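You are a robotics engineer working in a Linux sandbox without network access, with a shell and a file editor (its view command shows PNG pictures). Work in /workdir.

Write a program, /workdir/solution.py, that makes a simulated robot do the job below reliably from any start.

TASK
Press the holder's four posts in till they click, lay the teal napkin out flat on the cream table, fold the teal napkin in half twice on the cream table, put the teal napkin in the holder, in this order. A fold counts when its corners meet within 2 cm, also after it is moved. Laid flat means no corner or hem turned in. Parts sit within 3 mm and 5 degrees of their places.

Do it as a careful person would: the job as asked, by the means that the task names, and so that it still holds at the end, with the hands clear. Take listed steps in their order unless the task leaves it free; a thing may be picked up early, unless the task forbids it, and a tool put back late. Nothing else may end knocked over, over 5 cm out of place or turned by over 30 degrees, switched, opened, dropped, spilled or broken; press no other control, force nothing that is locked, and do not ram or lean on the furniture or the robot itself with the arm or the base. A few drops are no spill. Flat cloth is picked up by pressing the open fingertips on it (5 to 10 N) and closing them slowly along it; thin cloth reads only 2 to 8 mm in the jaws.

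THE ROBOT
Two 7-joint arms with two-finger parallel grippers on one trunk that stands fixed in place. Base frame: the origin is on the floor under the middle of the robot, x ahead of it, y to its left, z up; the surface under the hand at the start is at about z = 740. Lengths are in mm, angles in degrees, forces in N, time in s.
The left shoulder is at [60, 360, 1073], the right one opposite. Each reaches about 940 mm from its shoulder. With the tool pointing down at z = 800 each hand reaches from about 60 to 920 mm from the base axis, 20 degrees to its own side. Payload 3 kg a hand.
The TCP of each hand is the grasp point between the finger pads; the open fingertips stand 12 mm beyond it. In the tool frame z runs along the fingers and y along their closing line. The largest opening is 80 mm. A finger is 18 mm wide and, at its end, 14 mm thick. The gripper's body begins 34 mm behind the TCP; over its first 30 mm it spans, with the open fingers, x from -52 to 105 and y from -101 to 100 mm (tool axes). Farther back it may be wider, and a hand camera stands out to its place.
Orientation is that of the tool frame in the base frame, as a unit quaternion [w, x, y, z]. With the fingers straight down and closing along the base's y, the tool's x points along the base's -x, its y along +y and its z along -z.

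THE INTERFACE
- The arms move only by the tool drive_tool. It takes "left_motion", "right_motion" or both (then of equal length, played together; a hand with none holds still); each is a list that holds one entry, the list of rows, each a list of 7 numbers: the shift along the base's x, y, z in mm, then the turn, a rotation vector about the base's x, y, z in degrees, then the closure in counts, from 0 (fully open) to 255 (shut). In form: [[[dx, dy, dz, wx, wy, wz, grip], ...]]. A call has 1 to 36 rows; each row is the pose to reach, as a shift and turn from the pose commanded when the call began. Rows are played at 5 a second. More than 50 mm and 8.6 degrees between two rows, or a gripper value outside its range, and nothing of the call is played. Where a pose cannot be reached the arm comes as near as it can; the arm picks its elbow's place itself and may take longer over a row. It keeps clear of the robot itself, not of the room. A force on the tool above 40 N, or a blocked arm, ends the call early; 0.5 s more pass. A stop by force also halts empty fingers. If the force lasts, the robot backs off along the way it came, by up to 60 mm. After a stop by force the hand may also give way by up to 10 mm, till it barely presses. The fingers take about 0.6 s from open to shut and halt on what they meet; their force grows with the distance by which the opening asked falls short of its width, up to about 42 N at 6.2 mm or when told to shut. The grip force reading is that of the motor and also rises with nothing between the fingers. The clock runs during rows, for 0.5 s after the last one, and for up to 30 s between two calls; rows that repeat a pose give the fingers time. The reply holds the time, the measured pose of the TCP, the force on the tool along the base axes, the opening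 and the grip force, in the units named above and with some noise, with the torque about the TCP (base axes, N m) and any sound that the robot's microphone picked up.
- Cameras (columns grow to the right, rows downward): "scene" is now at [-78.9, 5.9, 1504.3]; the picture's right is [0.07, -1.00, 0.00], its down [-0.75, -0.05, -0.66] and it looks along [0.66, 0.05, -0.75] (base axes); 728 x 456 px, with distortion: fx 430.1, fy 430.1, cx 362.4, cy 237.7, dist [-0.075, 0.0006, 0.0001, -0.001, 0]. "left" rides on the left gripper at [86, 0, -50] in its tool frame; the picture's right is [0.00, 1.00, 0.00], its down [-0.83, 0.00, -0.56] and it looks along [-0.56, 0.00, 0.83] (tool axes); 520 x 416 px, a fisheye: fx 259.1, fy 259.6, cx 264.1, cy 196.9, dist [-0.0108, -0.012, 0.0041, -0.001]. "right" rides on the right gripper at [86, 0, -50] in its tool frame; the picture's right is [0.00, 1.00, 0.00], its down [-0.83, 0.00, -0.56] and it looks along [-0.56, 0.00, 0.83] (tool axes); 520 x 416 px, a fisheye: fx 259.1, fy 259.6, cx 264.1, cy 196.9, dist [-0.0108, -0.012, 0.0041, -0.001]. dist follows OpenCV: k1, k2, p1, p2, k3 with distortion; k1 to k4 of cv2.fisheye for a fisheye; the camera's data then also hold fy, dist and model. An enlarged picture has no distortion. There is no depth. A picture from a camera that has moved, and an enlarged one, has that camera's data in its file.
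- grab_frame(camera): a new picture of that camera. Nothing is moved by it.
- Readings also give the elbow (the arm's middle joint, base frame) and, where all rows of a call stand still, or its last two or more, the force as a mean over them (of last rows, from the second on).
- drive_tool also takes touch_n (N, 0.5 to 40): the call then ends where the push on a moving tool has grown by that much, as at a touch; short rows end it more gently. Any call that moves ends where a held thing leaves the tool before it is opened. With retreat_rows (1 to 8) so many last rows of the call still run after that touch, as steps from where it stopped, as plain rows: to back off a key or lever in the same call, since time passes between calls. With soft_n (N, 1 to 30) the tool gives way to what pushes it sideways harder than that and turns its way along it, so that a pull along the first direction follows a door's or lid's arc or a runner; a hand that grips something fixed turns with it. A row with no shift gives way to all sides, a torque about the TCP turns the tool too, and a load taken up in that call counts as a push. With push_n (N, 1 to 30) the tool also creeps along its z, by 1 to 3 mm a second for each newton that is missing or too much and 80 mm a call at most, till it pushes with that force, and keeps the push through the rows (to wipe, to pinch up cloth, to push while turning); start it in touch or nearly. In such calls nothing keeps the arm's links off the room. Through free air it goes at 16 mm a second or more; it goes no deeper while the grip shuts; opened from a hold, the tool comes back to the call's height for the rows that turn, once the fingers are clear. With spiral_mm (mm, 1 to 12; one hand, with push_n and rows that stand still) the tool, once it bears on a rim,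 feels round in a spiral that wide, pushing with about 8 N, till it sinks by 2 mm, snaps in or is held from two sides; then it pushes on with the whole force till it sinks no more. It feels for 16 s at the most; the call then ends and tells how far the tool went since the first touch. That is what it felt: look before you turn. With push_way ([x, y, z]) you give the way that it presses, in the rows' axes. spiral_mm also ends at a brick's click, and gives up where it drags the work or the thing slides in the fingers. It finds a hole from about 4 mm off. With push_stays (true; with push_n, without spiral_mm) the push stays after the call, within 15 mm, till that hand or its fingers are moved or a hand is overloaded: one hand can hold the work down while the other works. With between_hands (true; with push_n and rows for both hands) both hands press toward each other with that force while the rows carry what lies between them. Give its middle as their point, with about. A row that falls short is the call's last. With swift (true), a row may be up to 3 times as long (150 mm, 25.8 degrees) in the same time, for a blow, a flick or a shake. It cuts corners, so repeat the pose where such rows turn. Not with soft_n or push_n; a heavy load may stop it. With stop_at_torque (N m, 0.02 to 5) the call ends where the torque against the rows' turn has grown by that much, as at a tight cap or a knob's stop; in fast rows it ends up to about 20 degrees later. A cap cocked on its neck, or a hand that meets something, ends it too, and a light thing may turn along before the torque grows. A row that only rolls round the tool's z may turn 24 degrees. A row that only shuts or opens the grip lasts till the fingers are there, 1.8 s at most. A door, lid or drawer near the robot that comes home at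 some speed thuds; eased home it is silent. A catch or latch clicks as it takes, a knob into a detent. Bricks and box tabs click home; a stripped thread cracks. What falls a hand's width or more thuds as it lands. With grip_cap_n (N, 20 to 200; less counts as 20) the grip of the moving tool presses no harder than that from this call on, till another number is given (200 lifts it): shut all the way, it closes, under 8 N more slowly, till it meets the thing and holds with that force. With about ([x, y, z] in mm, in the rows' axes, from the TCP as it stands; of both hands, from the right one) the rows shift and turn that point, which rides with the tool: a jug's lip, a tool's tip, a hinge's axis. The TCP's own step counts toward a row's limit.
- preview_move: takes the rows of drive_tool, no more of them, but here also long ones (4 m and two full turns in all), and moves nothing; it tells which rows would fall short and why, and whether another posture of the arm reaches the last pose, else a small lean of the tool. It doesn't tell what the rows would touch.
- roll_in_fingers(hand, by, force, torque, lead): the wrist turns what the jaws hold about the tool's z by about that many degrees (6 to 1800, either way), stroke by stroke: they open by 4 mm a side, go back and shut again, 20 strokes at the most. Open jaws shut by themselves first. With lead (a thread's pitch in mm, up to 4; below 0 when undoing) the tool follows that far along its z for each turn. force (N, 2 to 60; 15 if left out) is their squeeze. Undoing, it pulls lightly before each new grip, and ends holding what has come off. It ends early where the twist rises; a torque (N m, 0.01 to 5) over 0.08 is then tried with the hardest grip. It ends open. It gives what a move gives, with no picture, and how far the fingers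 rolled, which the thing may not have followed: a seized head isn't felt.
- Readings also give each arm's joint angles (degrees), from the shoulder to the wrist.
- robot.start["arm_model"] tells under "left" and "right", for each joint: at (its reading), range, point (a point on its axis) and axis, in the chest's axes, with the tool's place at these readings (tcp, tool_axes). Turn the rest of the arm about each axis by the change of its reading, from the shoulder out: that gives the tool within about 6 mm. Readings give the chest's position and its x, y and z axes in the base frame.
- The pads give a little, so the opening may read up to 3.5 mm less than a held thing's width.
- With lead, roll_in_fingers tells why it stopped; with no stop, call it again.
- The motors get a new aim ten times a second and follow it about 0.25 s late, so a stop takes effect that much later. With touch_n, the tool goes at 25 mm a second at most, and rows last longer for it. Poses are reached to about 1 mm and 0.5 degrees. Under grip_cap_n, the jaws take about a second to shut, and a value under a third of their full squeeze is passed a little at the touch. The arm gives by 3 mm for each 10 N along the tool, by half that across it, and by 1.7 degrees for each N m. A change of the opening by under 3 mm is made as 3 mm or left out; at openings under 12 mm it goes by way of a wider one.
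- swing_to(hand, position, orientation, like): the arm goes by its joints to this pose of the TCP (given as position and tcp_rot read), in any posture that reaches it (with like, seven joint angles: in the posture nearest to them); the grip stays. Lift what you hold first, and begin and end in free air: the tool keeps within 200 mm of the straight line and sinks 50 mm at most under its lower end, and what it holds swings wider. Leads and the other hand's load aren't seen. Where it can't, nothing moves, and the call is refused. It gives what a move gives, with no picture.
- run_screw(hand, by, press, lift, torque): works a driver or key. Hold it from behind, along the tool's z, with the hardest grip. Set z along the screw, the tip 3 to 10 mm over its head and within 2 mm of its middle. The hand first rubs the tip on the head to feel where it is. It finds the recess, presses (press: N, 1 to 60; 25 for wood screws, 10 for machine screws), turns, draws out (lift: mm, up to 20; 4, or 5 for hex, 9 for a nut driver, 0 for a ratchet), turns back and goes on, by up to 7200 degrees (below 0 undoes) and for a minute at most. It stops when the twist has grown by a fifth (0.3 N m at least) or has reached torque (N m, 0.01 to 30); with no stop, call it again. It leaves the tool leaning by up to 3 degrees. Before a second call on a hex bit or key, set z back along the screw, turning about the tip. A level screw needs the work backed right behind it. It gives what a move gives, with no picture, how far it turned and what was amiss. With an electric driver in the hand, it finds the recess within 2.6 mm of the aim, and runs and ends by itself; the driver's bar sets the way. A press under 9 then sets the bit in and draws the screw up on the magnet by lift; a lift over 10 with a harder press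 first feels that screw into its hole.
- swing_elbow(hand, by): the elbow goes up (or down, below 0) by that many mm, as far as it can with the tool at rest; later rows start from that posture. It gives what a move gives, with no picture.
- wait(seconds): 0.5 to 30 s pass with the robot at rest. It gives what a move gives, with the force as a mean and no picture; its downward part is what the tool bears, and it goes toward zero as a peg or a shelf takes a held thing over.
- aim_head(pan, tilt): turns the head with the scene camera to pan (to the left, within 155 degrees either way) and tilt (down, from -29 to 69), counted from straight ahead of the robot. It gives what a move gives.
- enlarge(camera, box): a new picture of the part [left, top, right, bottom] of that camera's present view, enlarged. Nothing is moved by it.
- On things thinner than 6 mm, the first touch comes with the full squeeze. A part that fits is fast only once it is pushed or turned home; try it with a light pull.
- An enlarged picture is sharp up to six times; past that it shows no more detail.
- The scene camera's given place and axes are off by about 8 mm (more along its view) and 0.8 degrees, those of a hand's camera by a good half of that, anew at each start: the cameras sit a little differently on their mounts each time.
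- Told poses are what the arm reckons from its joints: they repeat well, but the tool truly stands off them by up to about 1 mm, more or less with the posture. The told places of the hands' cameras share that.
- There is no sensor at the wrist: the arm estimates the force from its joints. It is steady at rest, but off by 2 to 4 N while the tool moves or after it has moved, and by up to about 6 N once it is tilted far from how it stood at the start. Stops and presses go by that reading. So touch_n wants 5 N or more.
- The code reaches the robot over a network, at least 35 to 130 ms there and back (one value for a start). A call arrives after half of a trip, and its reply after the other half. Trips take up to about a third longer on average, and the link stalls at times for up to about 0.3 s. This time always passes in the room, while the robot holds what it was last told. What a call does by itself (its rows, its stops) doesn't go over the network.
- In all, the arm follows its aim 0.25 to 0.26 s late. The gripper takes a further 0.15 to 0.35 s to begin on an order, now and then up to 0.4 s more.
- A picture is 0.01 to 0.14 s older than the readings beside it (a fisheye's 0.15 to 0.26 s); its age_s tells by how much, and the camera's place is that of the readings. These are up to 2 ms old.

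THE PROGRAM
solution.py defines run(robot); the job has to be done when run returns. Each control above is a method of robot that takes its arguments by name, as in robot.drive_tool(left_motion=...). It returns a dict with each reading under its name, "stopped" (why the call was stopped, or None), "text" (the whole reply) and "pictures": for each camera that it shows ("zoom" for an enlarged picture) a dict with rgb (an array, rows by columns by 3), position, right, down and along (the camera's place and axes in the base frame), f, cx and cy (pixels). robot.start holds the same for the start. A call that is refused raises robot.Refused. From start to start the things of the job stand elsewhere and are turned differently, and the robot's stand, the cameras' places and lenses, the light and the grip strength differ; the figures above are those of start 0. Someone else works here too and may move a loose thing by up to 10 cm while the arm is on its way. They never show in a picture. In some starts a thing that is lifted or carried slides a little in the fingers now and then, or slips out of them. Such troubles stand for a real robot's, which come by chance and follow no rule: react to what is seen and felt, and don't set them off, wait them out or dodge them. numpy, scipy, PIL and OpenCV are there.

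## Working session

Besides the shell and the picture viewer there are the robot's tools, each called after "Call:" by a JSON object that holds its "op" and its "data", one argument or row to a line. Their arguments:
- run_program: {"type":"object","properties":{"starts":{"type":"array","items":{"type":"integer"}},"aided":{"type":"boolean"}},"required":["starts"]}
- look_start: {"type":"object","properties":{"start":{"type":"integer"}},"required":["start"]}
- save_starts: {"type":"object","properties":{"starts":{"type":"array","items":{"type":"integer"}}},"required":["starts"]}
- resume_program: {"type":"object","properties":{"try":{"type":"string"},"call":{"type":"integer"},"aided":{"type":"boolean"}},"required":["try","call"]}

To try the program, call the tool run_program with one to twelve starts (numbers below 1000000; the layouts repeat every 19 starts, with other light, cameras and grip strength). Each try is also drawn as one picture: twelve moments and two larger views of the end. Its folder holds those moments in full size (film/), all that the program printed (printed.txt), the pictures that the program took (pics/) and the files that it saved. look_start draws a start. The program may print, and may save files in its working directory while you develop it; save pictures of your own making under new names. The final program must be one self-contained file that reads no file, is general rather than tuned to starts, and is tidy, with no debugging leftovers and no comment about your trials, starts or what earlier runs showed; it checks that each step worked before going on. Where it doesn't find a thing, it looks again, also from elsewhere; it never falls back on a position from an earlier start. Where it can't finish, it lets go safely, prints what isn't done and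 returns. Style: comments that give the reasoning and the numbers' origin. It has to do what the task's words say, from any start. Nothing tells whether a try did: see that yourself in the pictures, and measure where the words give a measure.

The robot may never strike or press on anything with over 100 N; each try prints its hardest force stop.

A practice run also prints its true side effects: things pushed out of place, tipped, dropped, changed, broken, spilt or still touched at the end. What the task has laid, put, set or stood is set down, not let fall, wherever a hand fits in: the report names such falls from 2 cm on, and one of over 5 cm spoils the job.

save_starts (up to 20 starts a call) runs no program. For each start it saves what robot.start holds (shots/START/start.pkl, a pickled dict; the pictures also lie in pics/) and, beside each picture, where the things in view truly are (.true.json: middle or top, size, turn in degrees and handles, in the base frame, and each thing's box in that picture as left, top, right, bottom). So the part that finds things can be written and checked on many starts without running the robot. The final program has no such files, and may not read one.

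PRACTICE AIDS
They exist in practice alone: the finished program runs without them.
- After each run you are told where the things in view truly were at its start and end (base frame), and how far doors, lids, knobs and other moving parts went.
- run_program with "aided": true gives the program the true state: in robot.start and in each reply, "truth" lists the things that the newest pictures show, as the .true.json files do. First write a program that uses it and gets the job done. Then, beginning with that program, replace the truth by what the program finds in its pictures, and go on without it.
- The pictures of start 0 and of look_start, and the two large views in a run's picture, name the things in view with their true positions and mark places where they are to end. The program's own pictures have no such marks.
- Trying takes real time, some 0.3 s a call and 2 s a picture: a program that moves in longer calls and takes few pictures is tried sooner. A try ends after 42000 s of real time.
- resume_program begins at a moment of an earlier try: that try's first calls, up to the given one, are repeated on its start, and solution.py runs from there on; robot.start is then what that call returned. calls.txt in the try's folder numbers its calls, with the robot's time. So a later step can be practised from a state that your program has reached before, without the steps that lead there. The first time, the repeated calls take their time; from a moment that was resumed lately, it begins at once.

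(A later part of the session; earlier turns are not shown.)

```bash
cd /workdir && cat src/x2.py | head -150; cat src/layouts.py; ls runs/009_start0 runs/009_start0/pics | head -80; cat shots/0/pics/000_scene.true.json | head -80; nproc; free -g
```

```text
def truth(rig,name):
    t=rig.now['truth']; t=t['things'] if isinstance(t,dict) else t
    return [x for x in t if x['name']==name]
def st(rig,h,tag): log(tag,h,'t',rig.now['time_s'],rig.pose(h),'F',rig.force(h),'w',rig.width(h),'gf',rig.now[h+'_grasp_force'],'elb',rig.now[h+'_elbow'],'j',rig.now[h+'_joint angles'])
def run(robot):
    rig=Rig(robot); t0=time.time()
    H=truth(rig,'napkin holder')[0]; B=truth(rig,'drilled block')[0]
    hp=[*H['centre'][:2],H['yaw']]
    holes=placed([[121,0],[0,121],[-121,0],[0,-121]],hp)
    holes=sorted(holes,key=lambda p:dist(p,SHOULDER['left'][:2]))
    posts=placed([[k,0] for k in(-75,-25,25,75)],[*B['centre'][:2],B['yaw']+90])
    rig.go({'right':Pose([430,-330,1250])})
    for k,(po,ho) in enumerate(zip(posts[:3],holes)):
        yaw=B['yaw']+90
        rig.go({'left':Pose(at(po,880),yaw)},opening=32)
        rig.go({'left':Pose(at(po,795),yaw)},rest=1); st(rig,'left','at post')
        rig.set_jaws(['left'],0); st(rig,'left','closed')
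        rig.follow({'left':[Pose(at(po,820),yaw)]},speed=50); st(rig,'left','out')
        yaw2=bearing('left',ho)
        off=np.array([[0,0],[2.5,0],[0,0]][k])
        rig.follow({'left':[Pose(at(po,900),yaw),Pose(at(ho,900),yaw2),Pose(at(ho+off,830),yaw2)]}); st(rig,'left','over')
        rig.look('left'); log(truth(rig,'beech post'))
        rig.go({'left':Pose(at(ho+off,812),yaw2)},rest=2); st(rig,'left','near')
        if k==0:
            for F in (3,5,8,12,18,25,30):
                r=rig.set_jaws(['left'],0,rest=6,push_n=F); st(rig,'left',f'push{F}'); log([l for l in r['text'].split('\n') if not l.startswith(('left_','right','chest','head','left j'))])
        else:
            r=rig.set_jaws(['left'],0,rest=2,push_n=30,spiral_mm=4); st(rig,'left','spiral'); log([l for l in r['text'].split('\n') if not l.startswith(('left_','right','chest','head','left j'))], [k for k in r if not k.startswith(('left','right'))])
        rig.set_jaws(['left'],32)
        rig.go({'left':rig.pose('left').at_height(900)})
        rig.look('left'); log([(p['centre'],p['tilt'],p['foot_top_z']) for p in truth(rig,'beech post')]); log(time.time()-t0)
import json, numpy as np
def layout(i):
    th={}; posts=[]
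    for c in ['scene','left','right']:
        for x in json.load(open(f'/workdir/shots/{i}/pics/000_{c}.true.json'))['things']:
            if 'post' in x['name']:
                if x['centre'] not in posts: posts.append(x['centre'])
            else: th[x['name']]=x
    th['posts']=posts
    return th
def rect(c,size,yaw):
    a=np.radians(yaw); u=np.array([np.cos(a),np.sin(a)]); v=np.array([-u[1],u[0]])
    return np.array([np.array(c[:2])+sx*u*size[0]/2+sy*v*size[1]/2 for sx,sy in [(-1,-1),(1,-1),(1,1),(-1,1)]])
runs/009_start0:
calls.txt
film
film.png
log.txt
pics
printed.txt
solution.py

runs/009_start0/pics:
000_left.json
000_left.png
000_right.json
000_right.png
000_scene.json
000_scene.png
003_scene.json
003_scene.png
006_left.json
006_left.png
008_left.json
008_left.png
012_left.json
012_left.png
016_right.json
016_right.png
019_right.json
019_right.png
021_right.json
021_right.png
024_scene.json
024_scene.png
025_scene.json
025_scene.png
027_left.json
027_left.png
055_right.json
055_right.png
064_right.json
064_right.png
072_right.json
072_right.png
082_left.json
082_left.png
090_left.json
090_left.png
100_left.json
100_left.png
102_scene.json
102_scene.png
104_left.json
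104_left.png
111_left.json
111_left.png
118_scene.json
118_scene.png
{"time_s": 0.0, "things": [{"name": "napkin holder", "centre": [604.0, -82.0, 749.0], "size": [270.0, 270.0, 18.0], "yaw": -96.0, "tilt": 0, "foot_top_z": [740.0, 758.0], "box": [356, 191, 482, 296]}, {"name": "beech post", "centre": [518.0, 465.0, 778.0], "size": [14.0, 14.0, 69.0], "yaw": -97.0, "tilt": 0, "foot_top_z": [744.0, 813.0], "box": [174, 233, 187, 252]}, {"name": "beech post", "centre": [568.0, 459.0, 778.0], "size": [14.0, 14.0, 69.0], "yaw": -97.0, "tilt": 0, "foot_top_z": [744.0, 813.0], "box": [184, 217, 197, 237]}, {"name": "beech post", "centre": [617.0, 452.0, 778.0], "size": [14.0, 14.0, 69.0], "yaw": -97.0, "tilt": 0, "foot_top_z": [744.0, 813.0], "box": [199, 212, 206, 222]}, {"name": "beech post", "centre": [667.0, 446.0, 778.0], "size": [14.0, 14.0, 69.0], "yaw": -97.0, "tilt": 0, "foot_top_z": [744.0, 813.0], "box": [207, 200, 215, 208]}, {"name": "teal napkin", "centre": [692.0, 213.0, 761.0], "corners": [[653.0, 93.0, 747.0], [778.0, 303.0, 748.0], [718.0, 358.0, 741.0], [602.0, 145.0, 752.0]], "top_z": 816.0, "own_corners": [[635.0, 243.0, 756.0], [653.0, 93.0, 747.0], [706.0, 264.0, 787.0], [718.0, 358.0, 741.0]], "lies_open": 0.2, "box": [252, 178, 351, 233]}, {"name": "cream table", "top": [720.0, 70.0, 740.0], "size": [990.0, 690.0], "yaw": -90.0}, {"name": "holder", "top": [604.0, -82.0, 758.0], "size": [228.0, 228.0], "yaw": -96.0}, {"name": "drilled block", "centre": [592.0, 456.0, 749.0], "size": [40.0, 200.0, 18.0], "yaw": -97.0, "tilt": 0, "foot_top_z": [740.0, 758.0], "box": [171, 199, 225, 265]}]}2
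               total        used        free      shared  buff/cache   available
Mem:               3           0           3           0           0           3
Swap:              0           0           0
```

View /workdir/start0/pics/000_scene.png

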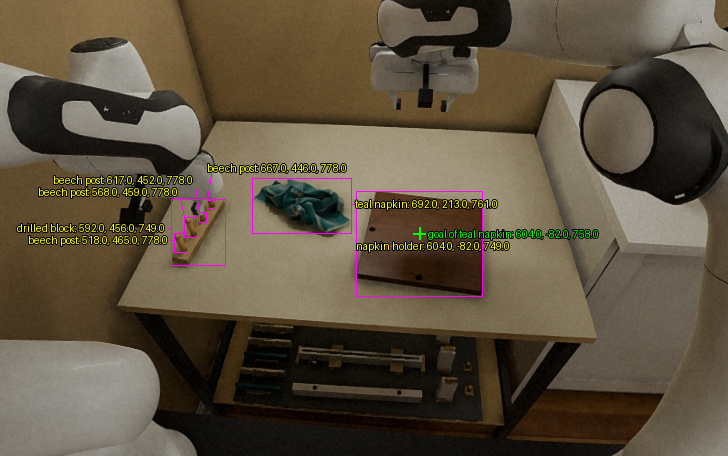

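```bash
cd /workdir && cat > /tmp/lay.py <<'E'
import sys; sys.path.insert(0,'/workdir/src')
from dev import *
ims=[]
for i in range(19):
    L=layout(i); im=np.full((300,390,3),255,np.uint8)
    P=lambda p:(int(195+(70-p[1])*0.33),int(300-(p[0]-190)*0.31))
    T=L['cream table']; cv2.polylines(im,[np.array([P(p) for p in rect(T['top'],T['size'],T['yaw'])])],True,(0,0,0))
    H=L['napkin holder']; cv2.fillPoly(im,[np.array([P(p) for p in rect(H['centre'],H['size'],H['yaw'])])],(140,70,30))
    B=L['drilled block']; cv2.fillPoly(im,[np.array([P(p) for p in rect(B['centre'],B['size'],B['yaw'])])],(230,180,90))
    N=L['teal napkin']; cv2.fillPoly(im,[np.array([P(p) for p in N['corners']])],(0,140,140))
    for s,c in ((360,(255,0,0)),(-360,(0,0,255))):
        for r in (305,773):
            cv2.polylines(im,[np.array([P((60+r*np.cos(a),s+r*np.sin(a))) for a in np.linspace(-1.6,1.6,60)])],False,c)
    cv2.putText(im,str(i),(5,20),0,.7,(0,0,0),2)
    print(i,'T',T['top'][:2],'H',H['centre'][:2],H['yaw'],'B',B['centre'][:2],B['yaw'],'N',N['centre'][:2])
    ims.append(im)
sheet(ims,5,320)
E
python3 /tmp/lay.py
```

```text
0 T [720.0, 70.0] H [604.0, -82.0] -96.0 B [592.0, 456.0] -97.0 N [692.0, 213.0]
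1 T [670.0, 20.0] H [653.0, -169.0] 137.0 B [505.0, 400.0] -102.0 N [605.0, 169.0]
2 T [570.0, 70.0] H [452.0, -187.0] 17.0 B [552.0, 445.0] -78.0 N [498.0, 251.0]
3 T [620.0, 70.0] H [489.0, -148.0] 110.0 B [462.0, 394.0] -105.0 N [570.0, 209.0]
4 T [670.0, 20.0] H [570.0, -197.0] -166.0 B [541.0, 347.0] -87.0 N [587.0, 187.0]
5 T [620.0, 20.0] H [602.0, -277.0] 7.0 B [391.0, 373.0] -54.0 N [506.0, 133.0]
6 T [670.0, 70.0] H [557.0, -118.0] -16.0 B [565.0, 449.0] -82.0 N [541.0, 256.0]
7 T [570.0, 120.0] H [490.0, -12.0] 87.0 B [541.0, 504.0] -102.0 N [484.0, 291.0]
8 T [670.0, 20.0] H [662.0, -166.0] -159.0 B [541.0, 384.0] -111.0 N [540.0, 145.0]
9 T [670.0, 20.0] H [627.0, -216.0] -7.0 B [658.0, 391.0] -69.0 N [584.0, 126.0]
10 T [670.0, 20.0] H [660.0, -147.0] -4.0 B [565.0, 346.0] -82.0 N [615.0, 203.0]
11 T [770.0, 20.0] H [669.0, -214.0] -94.0 B [682.0, 357.0] -101.0 N [649.0, 181.0]
12 T [620.0, 70.0] H [530.0, -87.0] 88.0 B [578.0, 418.0] -116.0 N [564.0, 233.0]
13 T [770.0, 20.0] H [694.0, -195.0] -16.0 B [674.0, 335.0] -79.0 N [655.0, 217.0]
14 T [620.0, 70.0] H [519.0, -75.0] 15.0 B [542.0, 460.0] -89.0 N [459.0, 200.0]
15 T [570.0, 20.0] H [468.0, -175.0] -46.0 B [567.0, 332.0] -92.0 N [533.0, 186.0]
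16 T [570.0, 20.0] H [546.0, -122.0] -94.0 B [391.0, 355.0] -98.0 N [467.0, 211.0]
17 T [770.0, 20.0] H [789.0, -148.0] -139.0 B [699.0, 372.0] -59.0 N [638.0, 153.0]
18 T [770.0, 20.0] H [729.0, -228.0] 179.0 B [675.0, 385.0] -81.0 N [659.0, 144.0]
```

View /workdir/v/a.png

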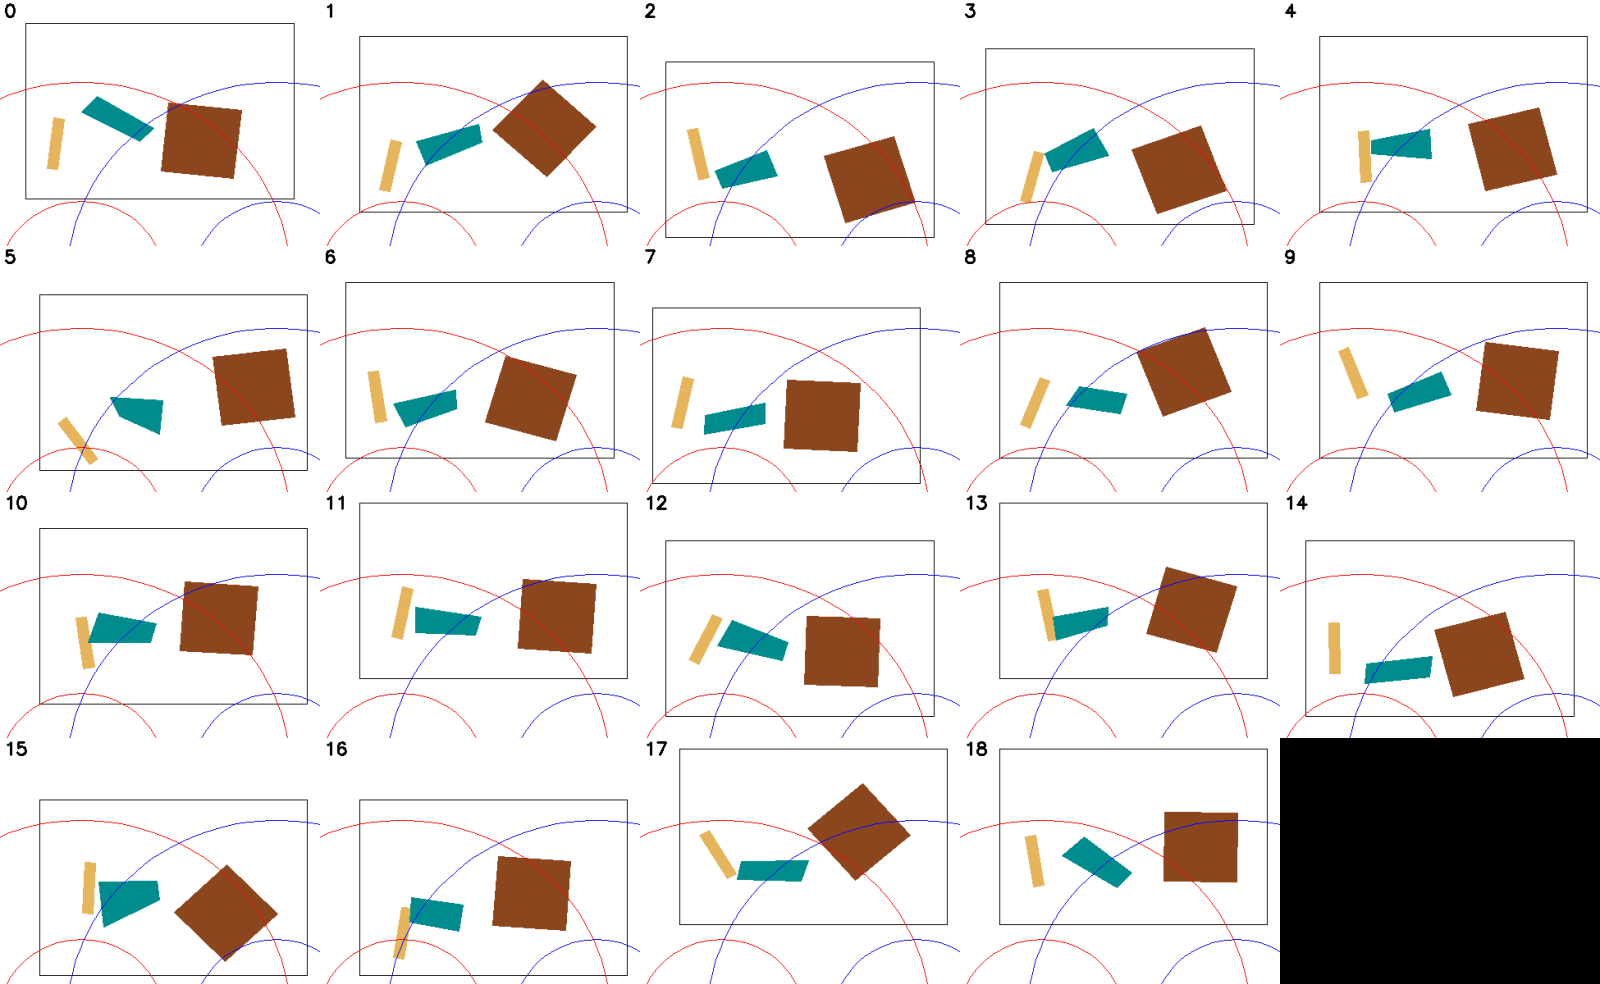

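```bash
cd /workdir && cat /tmp/t2.py; cat > /tmp/t3.py <<'E'
import sys; sys.path.insert(0,'/workdir/src')
from dev import *
m=load_mod()
ims=[]
for f in ['009_start7/pics/003_scene','009_start7/pics/006_left','009_start7/pics/008_left','009_start7/pics/016_right','009_start18/pics/006_left','009_start5/pics/016_right','009_start0/pics/008_left','009_start0/pics/118_scene']:
    fs=glob.glob('/workdir/runs/'+f+'.png')
    if not fs: print('no',f); continue
    i=int(f.split('start')[1].split('/')[0]); L=layout(i%19)
    v=m.View(pic(fs[0])); T=[*L['cream table']['top'][:2],0]
    cream=m.cream_of(v,m.placed(m.rectangle(690,990),T))
    ch=m.Chart(L['napkin holder']['centre'],220.,2.)
    g=ch.grid(753); t=v.sample(g,m.tints(v,cream))
    ims+= [v.sample(g)*1.5, np.dstack([128+t[...,0]*350,128+t[...,1]*500,128+t[...,2]*0]), 200+t[...,2]*120]
sheet(ims,6,220)
E
python3 /tmp/t3.py; ls runs/009_start7/pics | head -30
```

```text
import sys; sys.path.insert(0,'/workdir/src')
from dev import *
S=load_mod()
d='/workdir/runs/009_start7'; L=layout(7)
table=np.array([*L['cream table']['top'][:2],0.]); H=L['napkin holder']; Ht=np.array([*H['centre'][:2],S.wrap(H['yaw'],90)])
ims=[];ims2=[];ims3=[]
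for f in sorted(glob.glob(d+'/pics/*.png'))[3:10]:
    v=S.View(pic(f)); cr=S.cream_of(v,S.placed(S.rectangle(*S.TABLE_SIZE),table))
    h=S.find_holder(v,cr,table); ho=S.holes_in(v,h,22)
    print(f[-14:],h-Ht,{k:p-S.placed(S.HOLES,Ht)[k] for k,p in ho.items()})
    ch=S.Chart(Ht,200.,2.); g=ch.grid(758); t=v.sample(g,S.tints(v,cr))
    ims.append(v.sample(g)); ims2.append(128+t[...,0]*500); ims3.append(128+t[...,1]*500)
sheet(ims+ims2+ims3,7)
no 009_start7/pics/006_left
000_left.json
000_left.png
000_right.json
000_right.png
000_scene.json
000_scene.png
003_scene.json
003_scene.png
005_left.json
005_left.png
008_left.json
008_left.png
012_left.json
012_left.png
016_right.json
016_right.png
019_right.json
019_right.png
021_right.json
021_right.png
024_scene.json
024_scene.png
026_left.json
026_left.png
036_left.json
036_left.png
038_scene.json
038_scene.png
040_left.json
040_left.png
```

View /workdir/v/a.png

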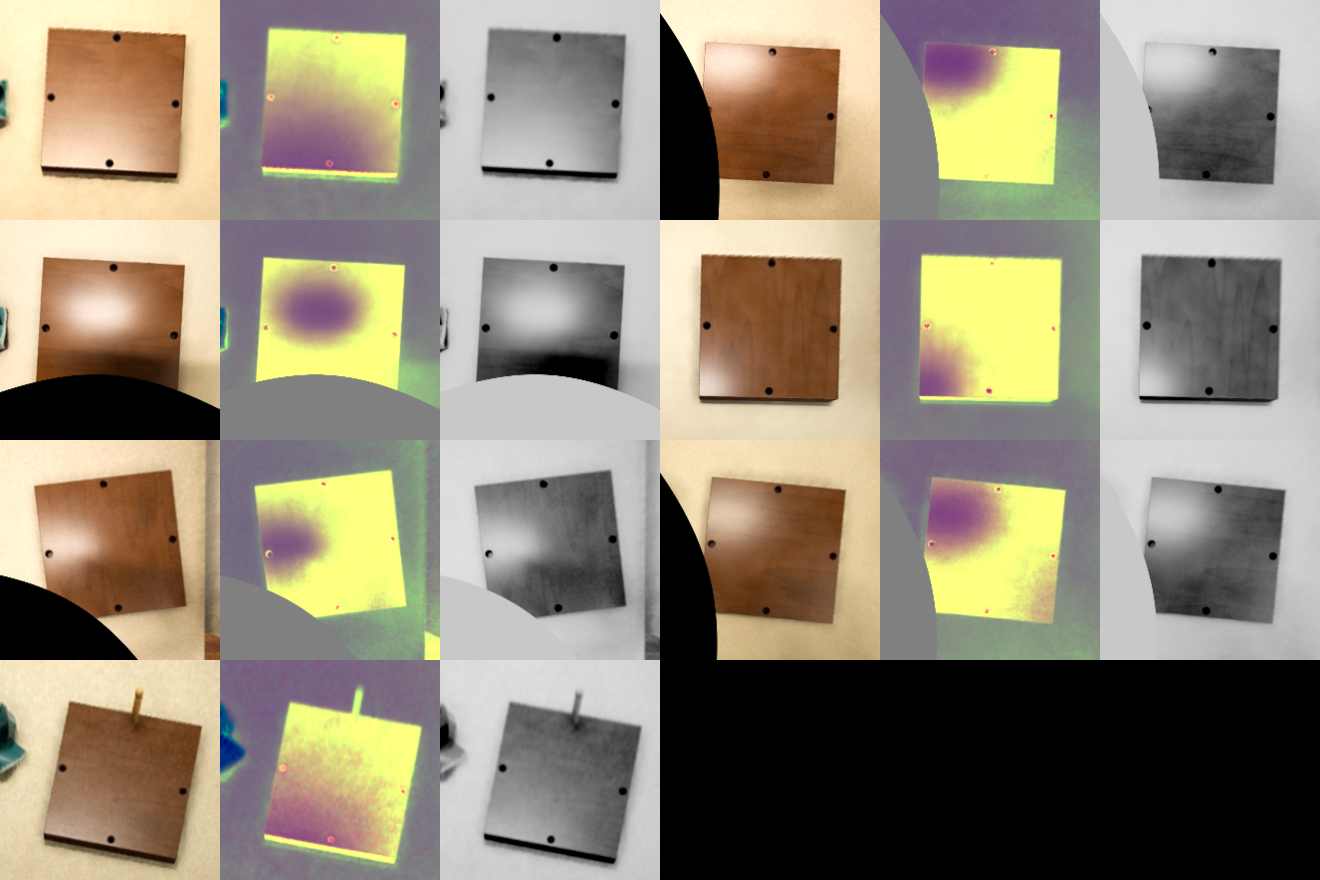

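```bash
cd /workdir && python3 - <<'E'
import re
p='src/b_vision.py'; t=open(p).read()
a=t.index('def find_holder'); b=t.index('def find_hole(')
t=t[:a]+'''def box_edges(view, feature, pose, size, top_z, reach):
    """Points (place, side) of a flat box's outline, where the feature falls off outward."""
    corners = placed(rectangle(*size), pose)
    steps = np.arange(-reach, reach + 0.01, 0.25)
    found = []
    for side in range(4):
        a, b = corners[side], corners[(side + 1) % 4]
        out = -left_of(unit(b - a))
        # Where the camera sees the side face, the outline is that face's lower edge.
        z = TABLE_Z if (view.eye[:2] - a) @ out > 0 else top_z
        count = int(dist(a, b) / 4)
        feet = a + np.linspace(0.08, 0.92, count)[:, None] * (b - a)
        lines = feet[:, None] + steps[:, None] * out
        lines = np.dstack([lines, np.full(lines.shape[:2], z)])
        fall = -ndimage.gaussian_filter1d(view.sample(lines, feature), 3.0, order=1, mode="nearest")
        fall = ndimage.uniform_filter1d(fall, 3, axis=0)
        for row, i in enumerate(fall.argmax(1)):
            if 0 < i < len(steps) - 1 and fall[row, i] > 0.012 and seen(view, lines[row, i]):
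                found.append((lines[row, i, :2], side))
    return found


def fit_box(view, feature, pose, size, top_z, reaches, slack):
    """A flat box's pose from its outline, and how many points of each side lie within `slack` of it."""
    for reach in reaches:
        edges = box_edges(view, feature, pose, size, top_z, reach)
        if len(edges) < 30:
            return pose, np.zeros(4, int)
        points, sides = np.array([e[0] for e in edges]), np.array([e[1] for e in edges])
        halves = np.where(sides % 2 == 0, size[1], size[0]) / 2

        def misfit(q):
            outward = np.array([heading(q[2] - 90 + 90 * s) for s in range(4)])[sides]
            return np.sum((points - q[:2]) * outward, axis=1) - halves

        pose = optimize.least_squares(misfit, pose, loss="soft_l1", f_scale=slack / 2).x
        fit = optimize.least_squares(misfit, pose, loss="cauchy", f_scale=slack / 2)
        pose = fit.x
    return pose, np.bincount(sides[np.abs(fit.fun) < slack], minlength=4)


def find_holder(view, cream, table):
    """The holder's pose, or None. Glare gives parts of it the table's tint, so its outline decides."""
    chart = Chart(table, np.array([370.0, 520.0]), 3.0)
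    grid = chart.grid(HOLDER_Z - 5)
    t = tints(view, cream)
    wood = np.clip(np.minimum(t[..., 0] / 0.2, 0.2 - t[..., 2] / 0.4), 0, 1)
    score = view.sample(grid, wood) * (seen(view, grid) & chart.mask(placed(rectangle(*TABLE_SIZE), table)))
    pose, share = best_rectangle(chart, score, (HOLDER_SIDE,) * 2, np.arange(-45.0, 45.0, 2.0), 20.0)
    if share < 0.3:
        return None
    outline = np.clip((t[..., 0] - 0.6 * t[..., 2]) / 0.5, 0, 1) * (t[..., 0] > -0.1)
    pose, counts = fit_box(view, outline, pose, (HOLDER_SIDE,) * 2, HOLDER_Z, (28.0, 12.0, 6.0), 3.0)
    log("   holder", pose, round(share, 2), counts)  # DEV
    return pose if min(counts[0] + counts[2], counts[1] + counts[3]) >= 20 else None


'''+t[b:]
a=t.index('def box_edges',t.index('def find_block'))
t=t[:a]+'''def refine_block(view, cream, pose):
    """The block's pose from its outline in a close view, or None if the outline isn't there."""
    pose, counts = fit_box(view, beech_map(view, cream), pose, BLOCK_SIZE, BLOCK_Z, (12.0, 5.0, 3.0), 1.2)
    log("   block", pose, counts)  # DEV
    return pose if counts.sum() >= 35 and counts[1] + counts[3] >= 3 else None
'''
a=t.index('def pose_through'); b=t.index('def fit_mounts')
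t=t[:a]+t[b:]
open(p,'w').write(t)
E
cat > /tmp/t2.py <<'E'
import sys; sys.path.insert(0,'/workdir/src')
from dev import *
S=load_mod()
for d in sorted(glob.glob('/workdir/runs/00[79]_start*')):
  L=layout(int(d.split('start')[-1])%19)
  table=np.array([*L['cream table']['top'][:2],0.]); H=L['napkin holder']; Ht=np.array([*H['centre'][:2],S.wrap(H['yaw'],90)])
  for f in sorted(glob.glob(d+'/pics/*.png'))[3:10]:
    v=S.View(pic(f)); cr=S.cream_of(v,S.placed(S.rectangle(*S.TABLE_SIZE),table))
    h=S.find_holder(v,cr,table)
    if h is None: print(d[-12:],f[-14:],None); continue
    ho=S.holes_in(v,h,8)
    print(d[-12:],f[-14:],h-Ht,[(p-S.placed(S.HOLES,h)[k]).round().tolist() for k,p in ho.items()])
E
python3 /tmp/t2.py
```

```text
s/007_start0 /003_scene.png [-16.8  -8.1  -0.5] [[10.0, -1.0], [8.0, 0.0], [8.0, -1.0], [9.0, -2.0]]
s/007_start0 /005_right.png [-6.1  8.5  0.6] [[2.0, -1.0], [2.0, 0.0], [2.0, -0.0], [2.0, -0.0]]
s/007_start0 /008_right.png [-9.1 -2.9  0.2] [[0.0, 1.0], [0.0, 1.0], [0.0, 0.0]]
s/007_start0 /010_right.png [-1.3 -9.8  0.3] [[-0.0, 0.0], [0.0, 0.0], [-0.0, -0.0], [0.0, -0.0]]
s/007_start0 /013_right.png [2.9 9.5 0.4] [[2.0, -0.0], [1.0, -0.0], [1.0, -1.0]]
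s/007_start0 s/017_left.png [-1.6 -1.9  0.5] [[2.0, -1.0], [3.0, -2.0], [3.0, -0.0], [2.0, -1.0]]
s/007_start0 s/019_left.png [0.2 1.6 0.2] [[-4.0, -3.0], [-2.0, -5.0], [-1.0, -3.0], [-3.0, -2.0]]
/007_start18 /003_scene.png [-18.3   2.7   0.1] [[3.0, -1.0], [2.0, -1.0], [2.0, -1.0], [1.0, -0.0]]
/007_start18 /005_right.png [ 5.  -5.2  0.3] [[2.0, 1.0], [-0.0, 2.0], [-2.0, 0.0], [0.0, -1.0]]
/007_start18 /008_right.png [5.6 1.4 0.2] [[2.0, -0.0], [-0.0, 1.0], [-1.0, -1.0], [-0.0, -2.0]]
/007_start18 /010_right.png [0.1 4.1 0.3] [[1.0, -0.0], [0.0, 2.0], [-1.0, -0.0], [0.0, -1.0]]
/007_start18 /013_right.png [ 0.3 -7.4  0.5] [[2.0, 1.0], [-0.0, 2.0], [-1.0, 1.0], [-0.0, -2.0]]
/007_start18 s/017_left.png [ 4.   4.5 -0.5] [[1.0, -0.0], [-4.0, 3.0], [-7.0, -1.0], [-3.0, -3.0]]
/007_start18 s/019_left.png [ 9.1 -3.9 -0.5] [[1.0, 3.0], [-6.0, 7.0], [-10.0, 3.0], [-4.0, -1.0]]
/007_start24 /003_scene.png [-18.    6.   -0.6] [[2.0, 1.0], [3.0, 1.0], [2.0, 0.0], [2.0, 1.0]]
/007_start24 /005_right.png [-2.1 -1.2 -0.8] [[1.0, 1.0], [3.0, 1.0], [3.0, 2.0], [2.0, 3.0]]
/007_start24 /008_right.png [-3.6 -3.4 -1. ] [[1.0, 2.0], [2.0, 1.0], [3.0, 2.0], [2.0, 4.0]]
/007_start24 /010_right.png [-0.5 -4.4 -1.1] [[-1.0, 1.0], [-0.0, 1.0], [-0.0, 1.0], [-0.0, 2.0]]
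/007_start24 /013_right.png [-1.3  2.1 -0.7] [[2.0, -2.0], [3.0, -3.0], [4.0, -2.0], [2.0, -1.0]]
/007_start24 s/017_left.png [-11.2   1.2  -0.4] [[3.0, -1.0], [5.0, -1.0], [5.0, -1.0], [3.0, -0.0]]
/007_start24 s/019_left.png [ 0.2 14.8  0.2] [[-4.0, -7.0], [-1.0, -9.0], [-1.0, -6.0], [-4.0, -3.0]]
s/007_start7 /003_scene.png [18.7 -9.5  0.1] [[1.0, 2.0], [-3.0, 6.0], [-8.0, 4.0], [-4.0, -0.0]]
s/007_start7 /005_right.png [ 2.5  1.  -0.3] [[1.0, -4.0], [-4.0, 1.0], [-9.0, -3.0], [-4.0, -8.0]]
s/007_start7 /008_right.png [-2.9  2.8 -0.4] [[10.0, -5.0], [5.0, 1.0], [-0.0, -5.0], [4.0, -10.0]]
s/007_start7 /010_right.png [1.5 0.9 2.5] [[5.0, -6.0], [7.0, 5.0], [-3.0, 7.0], [-5.0, -4.0]]
s/007_start7 /013_right.png [ 1.2 -6.  -0.1] [[1.0, 5.0], [-4.0, 11.0], [-5.0, -0.0]]
s/007_start7 s/017_left.png [-9.1 -0.6  0.1] [[2.0, -0.0], [2.0, 0.0], [1.0, 0.0], [1.0, -1.0]]
s/007_start7 s/019_left.png [-3.   6.7  0.1] [[0.0, -1.0], [1.0, -1.0], [-0.0, -1.0], [-0.0, -1.0]]
s/009_start0 /003_scene.png [-9.5 -9.1 -0.4] [[3.0, 1.0], [1.0, 2.0], [1.0, 0.0], [2.0, -1.0]]
s/009_start0 s/006_left.png [-1.1 -2.4  0.4] [[2.0, 2.0], [3.0, 1.0], [4.0, 2.0], [3.0, 3.0]]
s/009_start0 s/008_left.png [-2.  -2.   0.3] [[0.0, -1.0], [1.0, -2.0], [2.0, -1.0], [1.0, -1.0]]
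s/009_start0 s/012_left.png [-1.7  2.2  0.2] [[-3.0, -2.0], [-2.0, -3.0], [-1.0, -2.0], [-1.0, -1.0]]
s/009_start0 /016_right.png [2.  9.8 0.3] [[2.0, 0.0], [1.0, 0.0], [0.0, -1.0], [1.0, -1.0]]
s/009_start0 /019_right.png [-9.1  3.9  0.4] [[2.0, 0.0], [1.0, 1.0], [1.0, 0.0], [1.0, 0.0]]
s/009_start0 /021_right.png [-4.9 -8.3  0.3] [[-1.0, 0.0], [-0.0, 1.0], [-1.0, 0.0], [-0.0, 0.0]]
/009_start18 /003_scene.png [-18.3   2.7   0.1] [[3.0, -1.0], [2.0, -1.0], [2.0, -1.0], [1.0, -0.0]]
/009_start18 s/006_left.png [-10.4   0.7  -0.2] [[11.0, 5.0], [6.0, 1.0], [10.0, -2.0]]
/009_start18 s/008_left.png [ 9.4  3.2 -0.2] [[0.0, -3.0], [-5.0, 1.0], [-9.0, -2.0], [-5.0, -6.0]]
/009_start18 s/012_left.png [ 0.4 -9.7 -0.3] [[4.0, 9.0], [-0.0, 5.0], [4.0, -1.0]]
/009_start18 /016_right.png [ 1.3 -7.2  0.1] [[3.0, 2.0], [-1.0, 3.0], [-2.0, 0.0], [1.0, -2.0]]
/009_start18 /019_right.png [ 7.1 -2.8  0.3] [[2.0, 1.0], [-0.0, 2.0], [-2.0, 0.0], [-1.0, -1.0]]
/009_start18 /021_right.png [2.9 4.3 0.5] [[1.0, -1.0], [1.0, 2.0], [-1.0, -0.0], [-0.0, -2.0]]
s/009_start5 /003_scene.png [-0.4  1.4 -0.1] [[3.0, 1.0], [1.0, 1.0], [1.0, -1.0]]
s/009_start5 s/006_left.png [-4.1  0.2 -0.3] [[4.0, 1.0], [5.0, 0.0], [5.0, 0.0], [5.0, 0.0]]
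s/009_start5 s/008_left.png [ 0.4 -1.1 -0.2] [[-0.0, 2.0], [0.0, 1.0], [1.0, 1.0], [-0.0, 3.0]]
s/009_start5 s/012_left.png [ 1.3 -0.3 -0.2] [[-2.0, -1.0], [-1.0, -0.0], [-2.0, -0.0]]
s/009_start5 /016_right.png [ 6.2 -0.8 -0.3] [[2.0, 0.0], [-2.0, 1.0], [-2.0, -1.0], [-1.0, -1.0]]
s/009_start5 /019_right.png [ 1.1  5.4 -0.5] [[2.0, 1.0], [-0.0, 2.0], [-1.0, -1.0], [1.0, -1.0]]
s/009_start5 /021_right.png [-6.7  2.5 -0.6] [[2.0, 0.0], [0.0, 2.0], [-1.0, -1.0], [2.0, -2.0]]
s/009_start7 /003_scene.png [18.7 -9.5  0.1] [[1.0, 2.0], [-3.0, 6.0], [-8.0, 4.0], [-4.0, -0.0]]
s/009_start7 s/005_left.png [-7.1 -6.3  0.1] [[1.0, 0.0], [2.0, 0.0], [1.0, 0.0]]
s/009_start7 s/008_left.png [-6.9  3.1 -0. ] [[0.0, -1.0], [0.0, -1.0], [1.0, -1.0]]
s/009_start7 s/012_left.png [ 2.3  4.9 -0.3] [[0.0, 1.0], [-0.0, 0.0], [1.0, 0.0], [1.0, 0.0]]
s/009_start7 /016_right.png [ 0.   4.4 -0.3] [[1.0, -5.0], [-4.0, 1.0], [-5.0, -10.0]]
s/009_start7 /019_right.png [-5.4  0.6 -0.5] [[9.0, -4.0], [4.0, 0.0], [-0.0, -4.0], [4.0, -8.0]]
s/009_start7 /021_right.png [ 0.3  0.3 -2.8] [[7.0, 4.0], [-3.0, 5.0], [-3.0, -6.0], [7.0, -6.0]]
```

```bash
cd /workdir && python3 - <<'E'
p='src/b_vision.py'; t=open(p).read()
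a=t.index('def holes_in'); b=t.index('def fit_mounts')
t=t[:a]+'''def holes_in(view, holder):
    """{number: place} of the holes that this view shows; nothing unless three or more form the holder's pattern."""
    found = {k: find_hole(view, guess, 15.0) for k, guess in enumerate(placed(HOLES, holder))}
    found = {k: place for k, place in found.items() if place is not None}
    if len(found) < 3:
        return {}
    # As complex numbers the places are shift + turn * pattern; a camera's error changes the scale a little.
    pattern = np.c_[np.ones(len(found)), HOLES[list(found)] @ [1, 1j]]
    places = np.array(list(found.values())) @ [1, 1j]
    misfit = pattern @ np.linalg.lstsq(pattern, places, rcond=None)[0] - places
    return found if np.abs(misfit).max() < 2.5 else {}


'''+t[b:]
open(p,'w').write(t)
p='src/c_room.py'; t=open(p).read()
t=t.replace("holes_in(view, holder, 22.0)","holes_in(view, holder)")
open(p,'w').write(t)
E
sed -i 's/S.holes_in(v,h,8)/S.holes_in(v,h)/; s/print(d\[-12:\],f\[-14:\],h-Ht.*/print(len(ho),end=" ")/' /tmp/t2.py; python3 /tmp/t2.py; echo; cat runs/009_start0/log.txt | cut -c1-220 | head -60
```

```text
4 4 3 4 3 4 4 4 4 4 4 4 4 4 4 4 4 4 4 4 4 4 4 4 4 3 4 4 4 4 4 4 4 4 4 4 4 4 3 4 4 4 3 4 4 3 4 4 4 4 3 3 4 3 4 4 
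   elbow left 104 -> [266.8, 246.9, 1299.0] [19.9, 32.7, 25.9, 86.0, -15.0, 64.7, -106.6]
   mounts {'left': array([ 0.4,  0.4,  0.3, -1.5,  0.8, -3.3]), 'right': array([-0.1, -0.1,  0.1, -8.9, -0.6,  1. ]), 'scene': array([ 0.1, -0.4, -0.3,  1.2, -2.2, 12.9])} rms 0.46 n 28 holder [604.1 -81.9  -5.8]
survey True [720.  66.   0.] [604.1 -81.9  -5.8] [590.  448.5  -9. ] 38.7
   block [592.5 455.6  -7.8] inliers [50, 1, 50, 10] of 117 bias [0.0, -1.3, -0.0, -0.3]
  grasp left <[518.2 465.7 785. ] yaw -3 lean [0. 0.]> w 13.9 t 55.9
      stop: stopped in row 2 (left hand): the force on the tool changed by as much as was asked; the commanded pose now li {'left': <[540.1 141.6 781. ] yaw -24 lean [0.  0.1]>}
  stand <[540.1 141.7 781. ] yaw -24 lean [0.  0.2]> [ 2.6 -0.8  2.1]
  grasp right <[540. 141. 783.] yaw 46 lean [0. 0.]> w 13.7 t 80.4
  hole 0 [724.5 -94.2] seen [724.1 -94.5] [([712.0, -99.0, 849.0], 0, -147.0), ([568.0, 459.0, 778.0], 0, -97.0), ([617.0, 452.0, 778.0], 0, -97.0), ([667.0, 446.0, 778.0], 0, -97.0)]
      stop: stopped in row 2 (right hand): the force on the tool changed by as much as was asked; the commanded pose now l {'right': <[725.  -94.  789.2] yaw 22 lean [0.1 0.2]>}
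  touch <[725.  -94.  789.2] yaw 22 lean [0.1 0.2]> [-0.4 -0.5  0.1] None
  spiral <[ 723.4 -100.   788.2] yaw 22 lean [ 0.6 -0.2]> None [[-1.7, -5.9, -0.7]] t 104.9
  hole 0 [724.5 -94.2] seen [719.3 -98.3] [([712.0, -99.0, 851.0], 0, -147.0), ([568.0, 459.0, 778.0], 0, -97.0), ([617.0, 452.0, 778.0], 0, -97.0), ([667.0, 446.0, 778.0], 0, -97.0)]
      stop: stopped in row 2 (right hand): the force on the tool changed by as much as was asked; the commanded pose now l {'right': <[719.  -98.2 799. ] yaw 21 lean [ 0.3 -0.2]>}
  touch <[719.  -98.2 799. ] yaw 21 lean [ 0.3 -0.2]> [-0.2 -1.8 -1.2] None
  spiral <[ 721.1 -104.3  787.8] yaw 22 lean [0.9 0.3]> None [[2.0, -6.1, -0.6]] t 128.4
  hole 0 [724.5 -94.2] seen [ 718.4 -106. ] [([711.0, -100.0, 851.0], 0, -147.0), ([568.0, 459.0, 778.0], 0, -97.0), ([617.0, 452.0, 778.0], 0, -97.0), ([667.0, 446.0, 778.0], 0, -97.0)]
      stop: stopped in row 2 (right hand): the force on the tool changed by as much as was asked; the commanded pose now l {'right': <[ 719.2 -105.9  799.4] yaw 22 lean [-0.1  0.4]>}
  touch <[ 719.2 -105.9  799.4] yaw 22 lean [-0.1  0.4]> [-0.4 -0.4 -1.2] None
      stop: stopped in row 3 (right hand): it sank and bears again, or is held from two sides; the commanded pose is now t {'right': <[ 718.5 -106.1  786.5] yaw 22 lean [0.2 0. ]>}
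  spiral <[ 718.5 -106.1  786.5] yaw 22 lean [0.2 0. ]> snap [[-0.7, -0.3, -12.7]] t 138.3
   block [592.  455.5  -7.7] inliers [49, 7, 50, 10] of 116 bias [0.2, -0.7, 0.2, -0.3]
  grasp left <[567.2 458.8 785. ] yaw -3 lean [0. 0.]> w 13.2 t 156.3
  hole 3 [ 591.9 -202.3] seen [ 581.9 -210.1] [([719.0, -106.0, 779.0], 0, -147.0), ([581.0, -192.0, 834.0], 0, -148.0), ([617.0, 452.0, 778.0], 0, -97.0), ([667.0, 446.0, 778.0], 0, -97.0)]
      stop: stopped in row 2 (left hand): the force on the tool changed by as much as was asked; the commanded pose now li {'left': <[ 581.8 -210.9  805.4] yaw -47 lean [ 0.  -0.3]>}
  touch <[ 581.8 -210.9  805.4] yaw -47 lean [ 0.  -0.3]> [ 0.5 -1.1  2.4] None
  spiral <[ 579.7 -215.8  805.4] yaw -47 lean [ 0.6 -0.3]> None [[-2.1, -4.9, 0.0]] t 182.9
  hole 3 [ 591.9 -202.3] seen None [([715.0, -111.0, 779.0], 0, -148.0), ([582.0, -191.0, 833.0], 1, -147.0), ([617.0, 452.0, 778.0], 0, -97.0), ([667.0, 446.0, 778.0], 0, -97.0)]
  hole 3 [ 568.9 -213.8] seen [ 575.2 -213.5] [([715.0, -111.0, 779.0], 0, -148.0), ([559.0, -203.0, 833.0], 0, -148.0), ([617.0, 452.0, 778.0], 0, -97.0), ([667.0, 446.0, 778.0], 0, -97.0)]
      stop: stopped in row 1 (left hand): the force on the tool changed by as much as was asked; the commanded pose now li {'left': <[ 575.7 -213.8  817.3] yaw -49 lean [0.2 0.2]>}
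  touch <[ 575.7 -213.8  817.3] yaw -49 lean [0.2 0.2]> [ 1.1 -1.2  1.1] None
  spiral <[ 574.8 -220.6  805.2] yaw -49 lean [ 1.  -0.1]> None [[-1.3, -6.4, -1.4]] t 215.3
  hole 3 [ 568.9 -213.8] seen [ 571.  -220.4] [([711.0, -118.0, 779.0], 0, -149.0), ([558.0, -202.0, 832.0], 2, -149.0), ([617.0, 452.0, 778.0], 0, -97.0), ([667.0, 446.0, 778.0], 0, -97.0)]
      stop: stopped in row 2 (left hand): the force on the tool changed by as much as was asked; the commanded pose now li {'left': <[ 571.3 -220.1  805.5] yaw -49 lean [ 0.1 -0.3]>}
  touch <[ 571.3 -220.1  805.5] yaw -49 lean [ 0.1 -0.3]> [-0.8 -0.6  2.3] None
  spiral <[ 564.6 -220.   805.5] yaw -49 lean [ 0.3 -0.8]> None [[-7.0, 0.5, -0.1]] t 237.7
```

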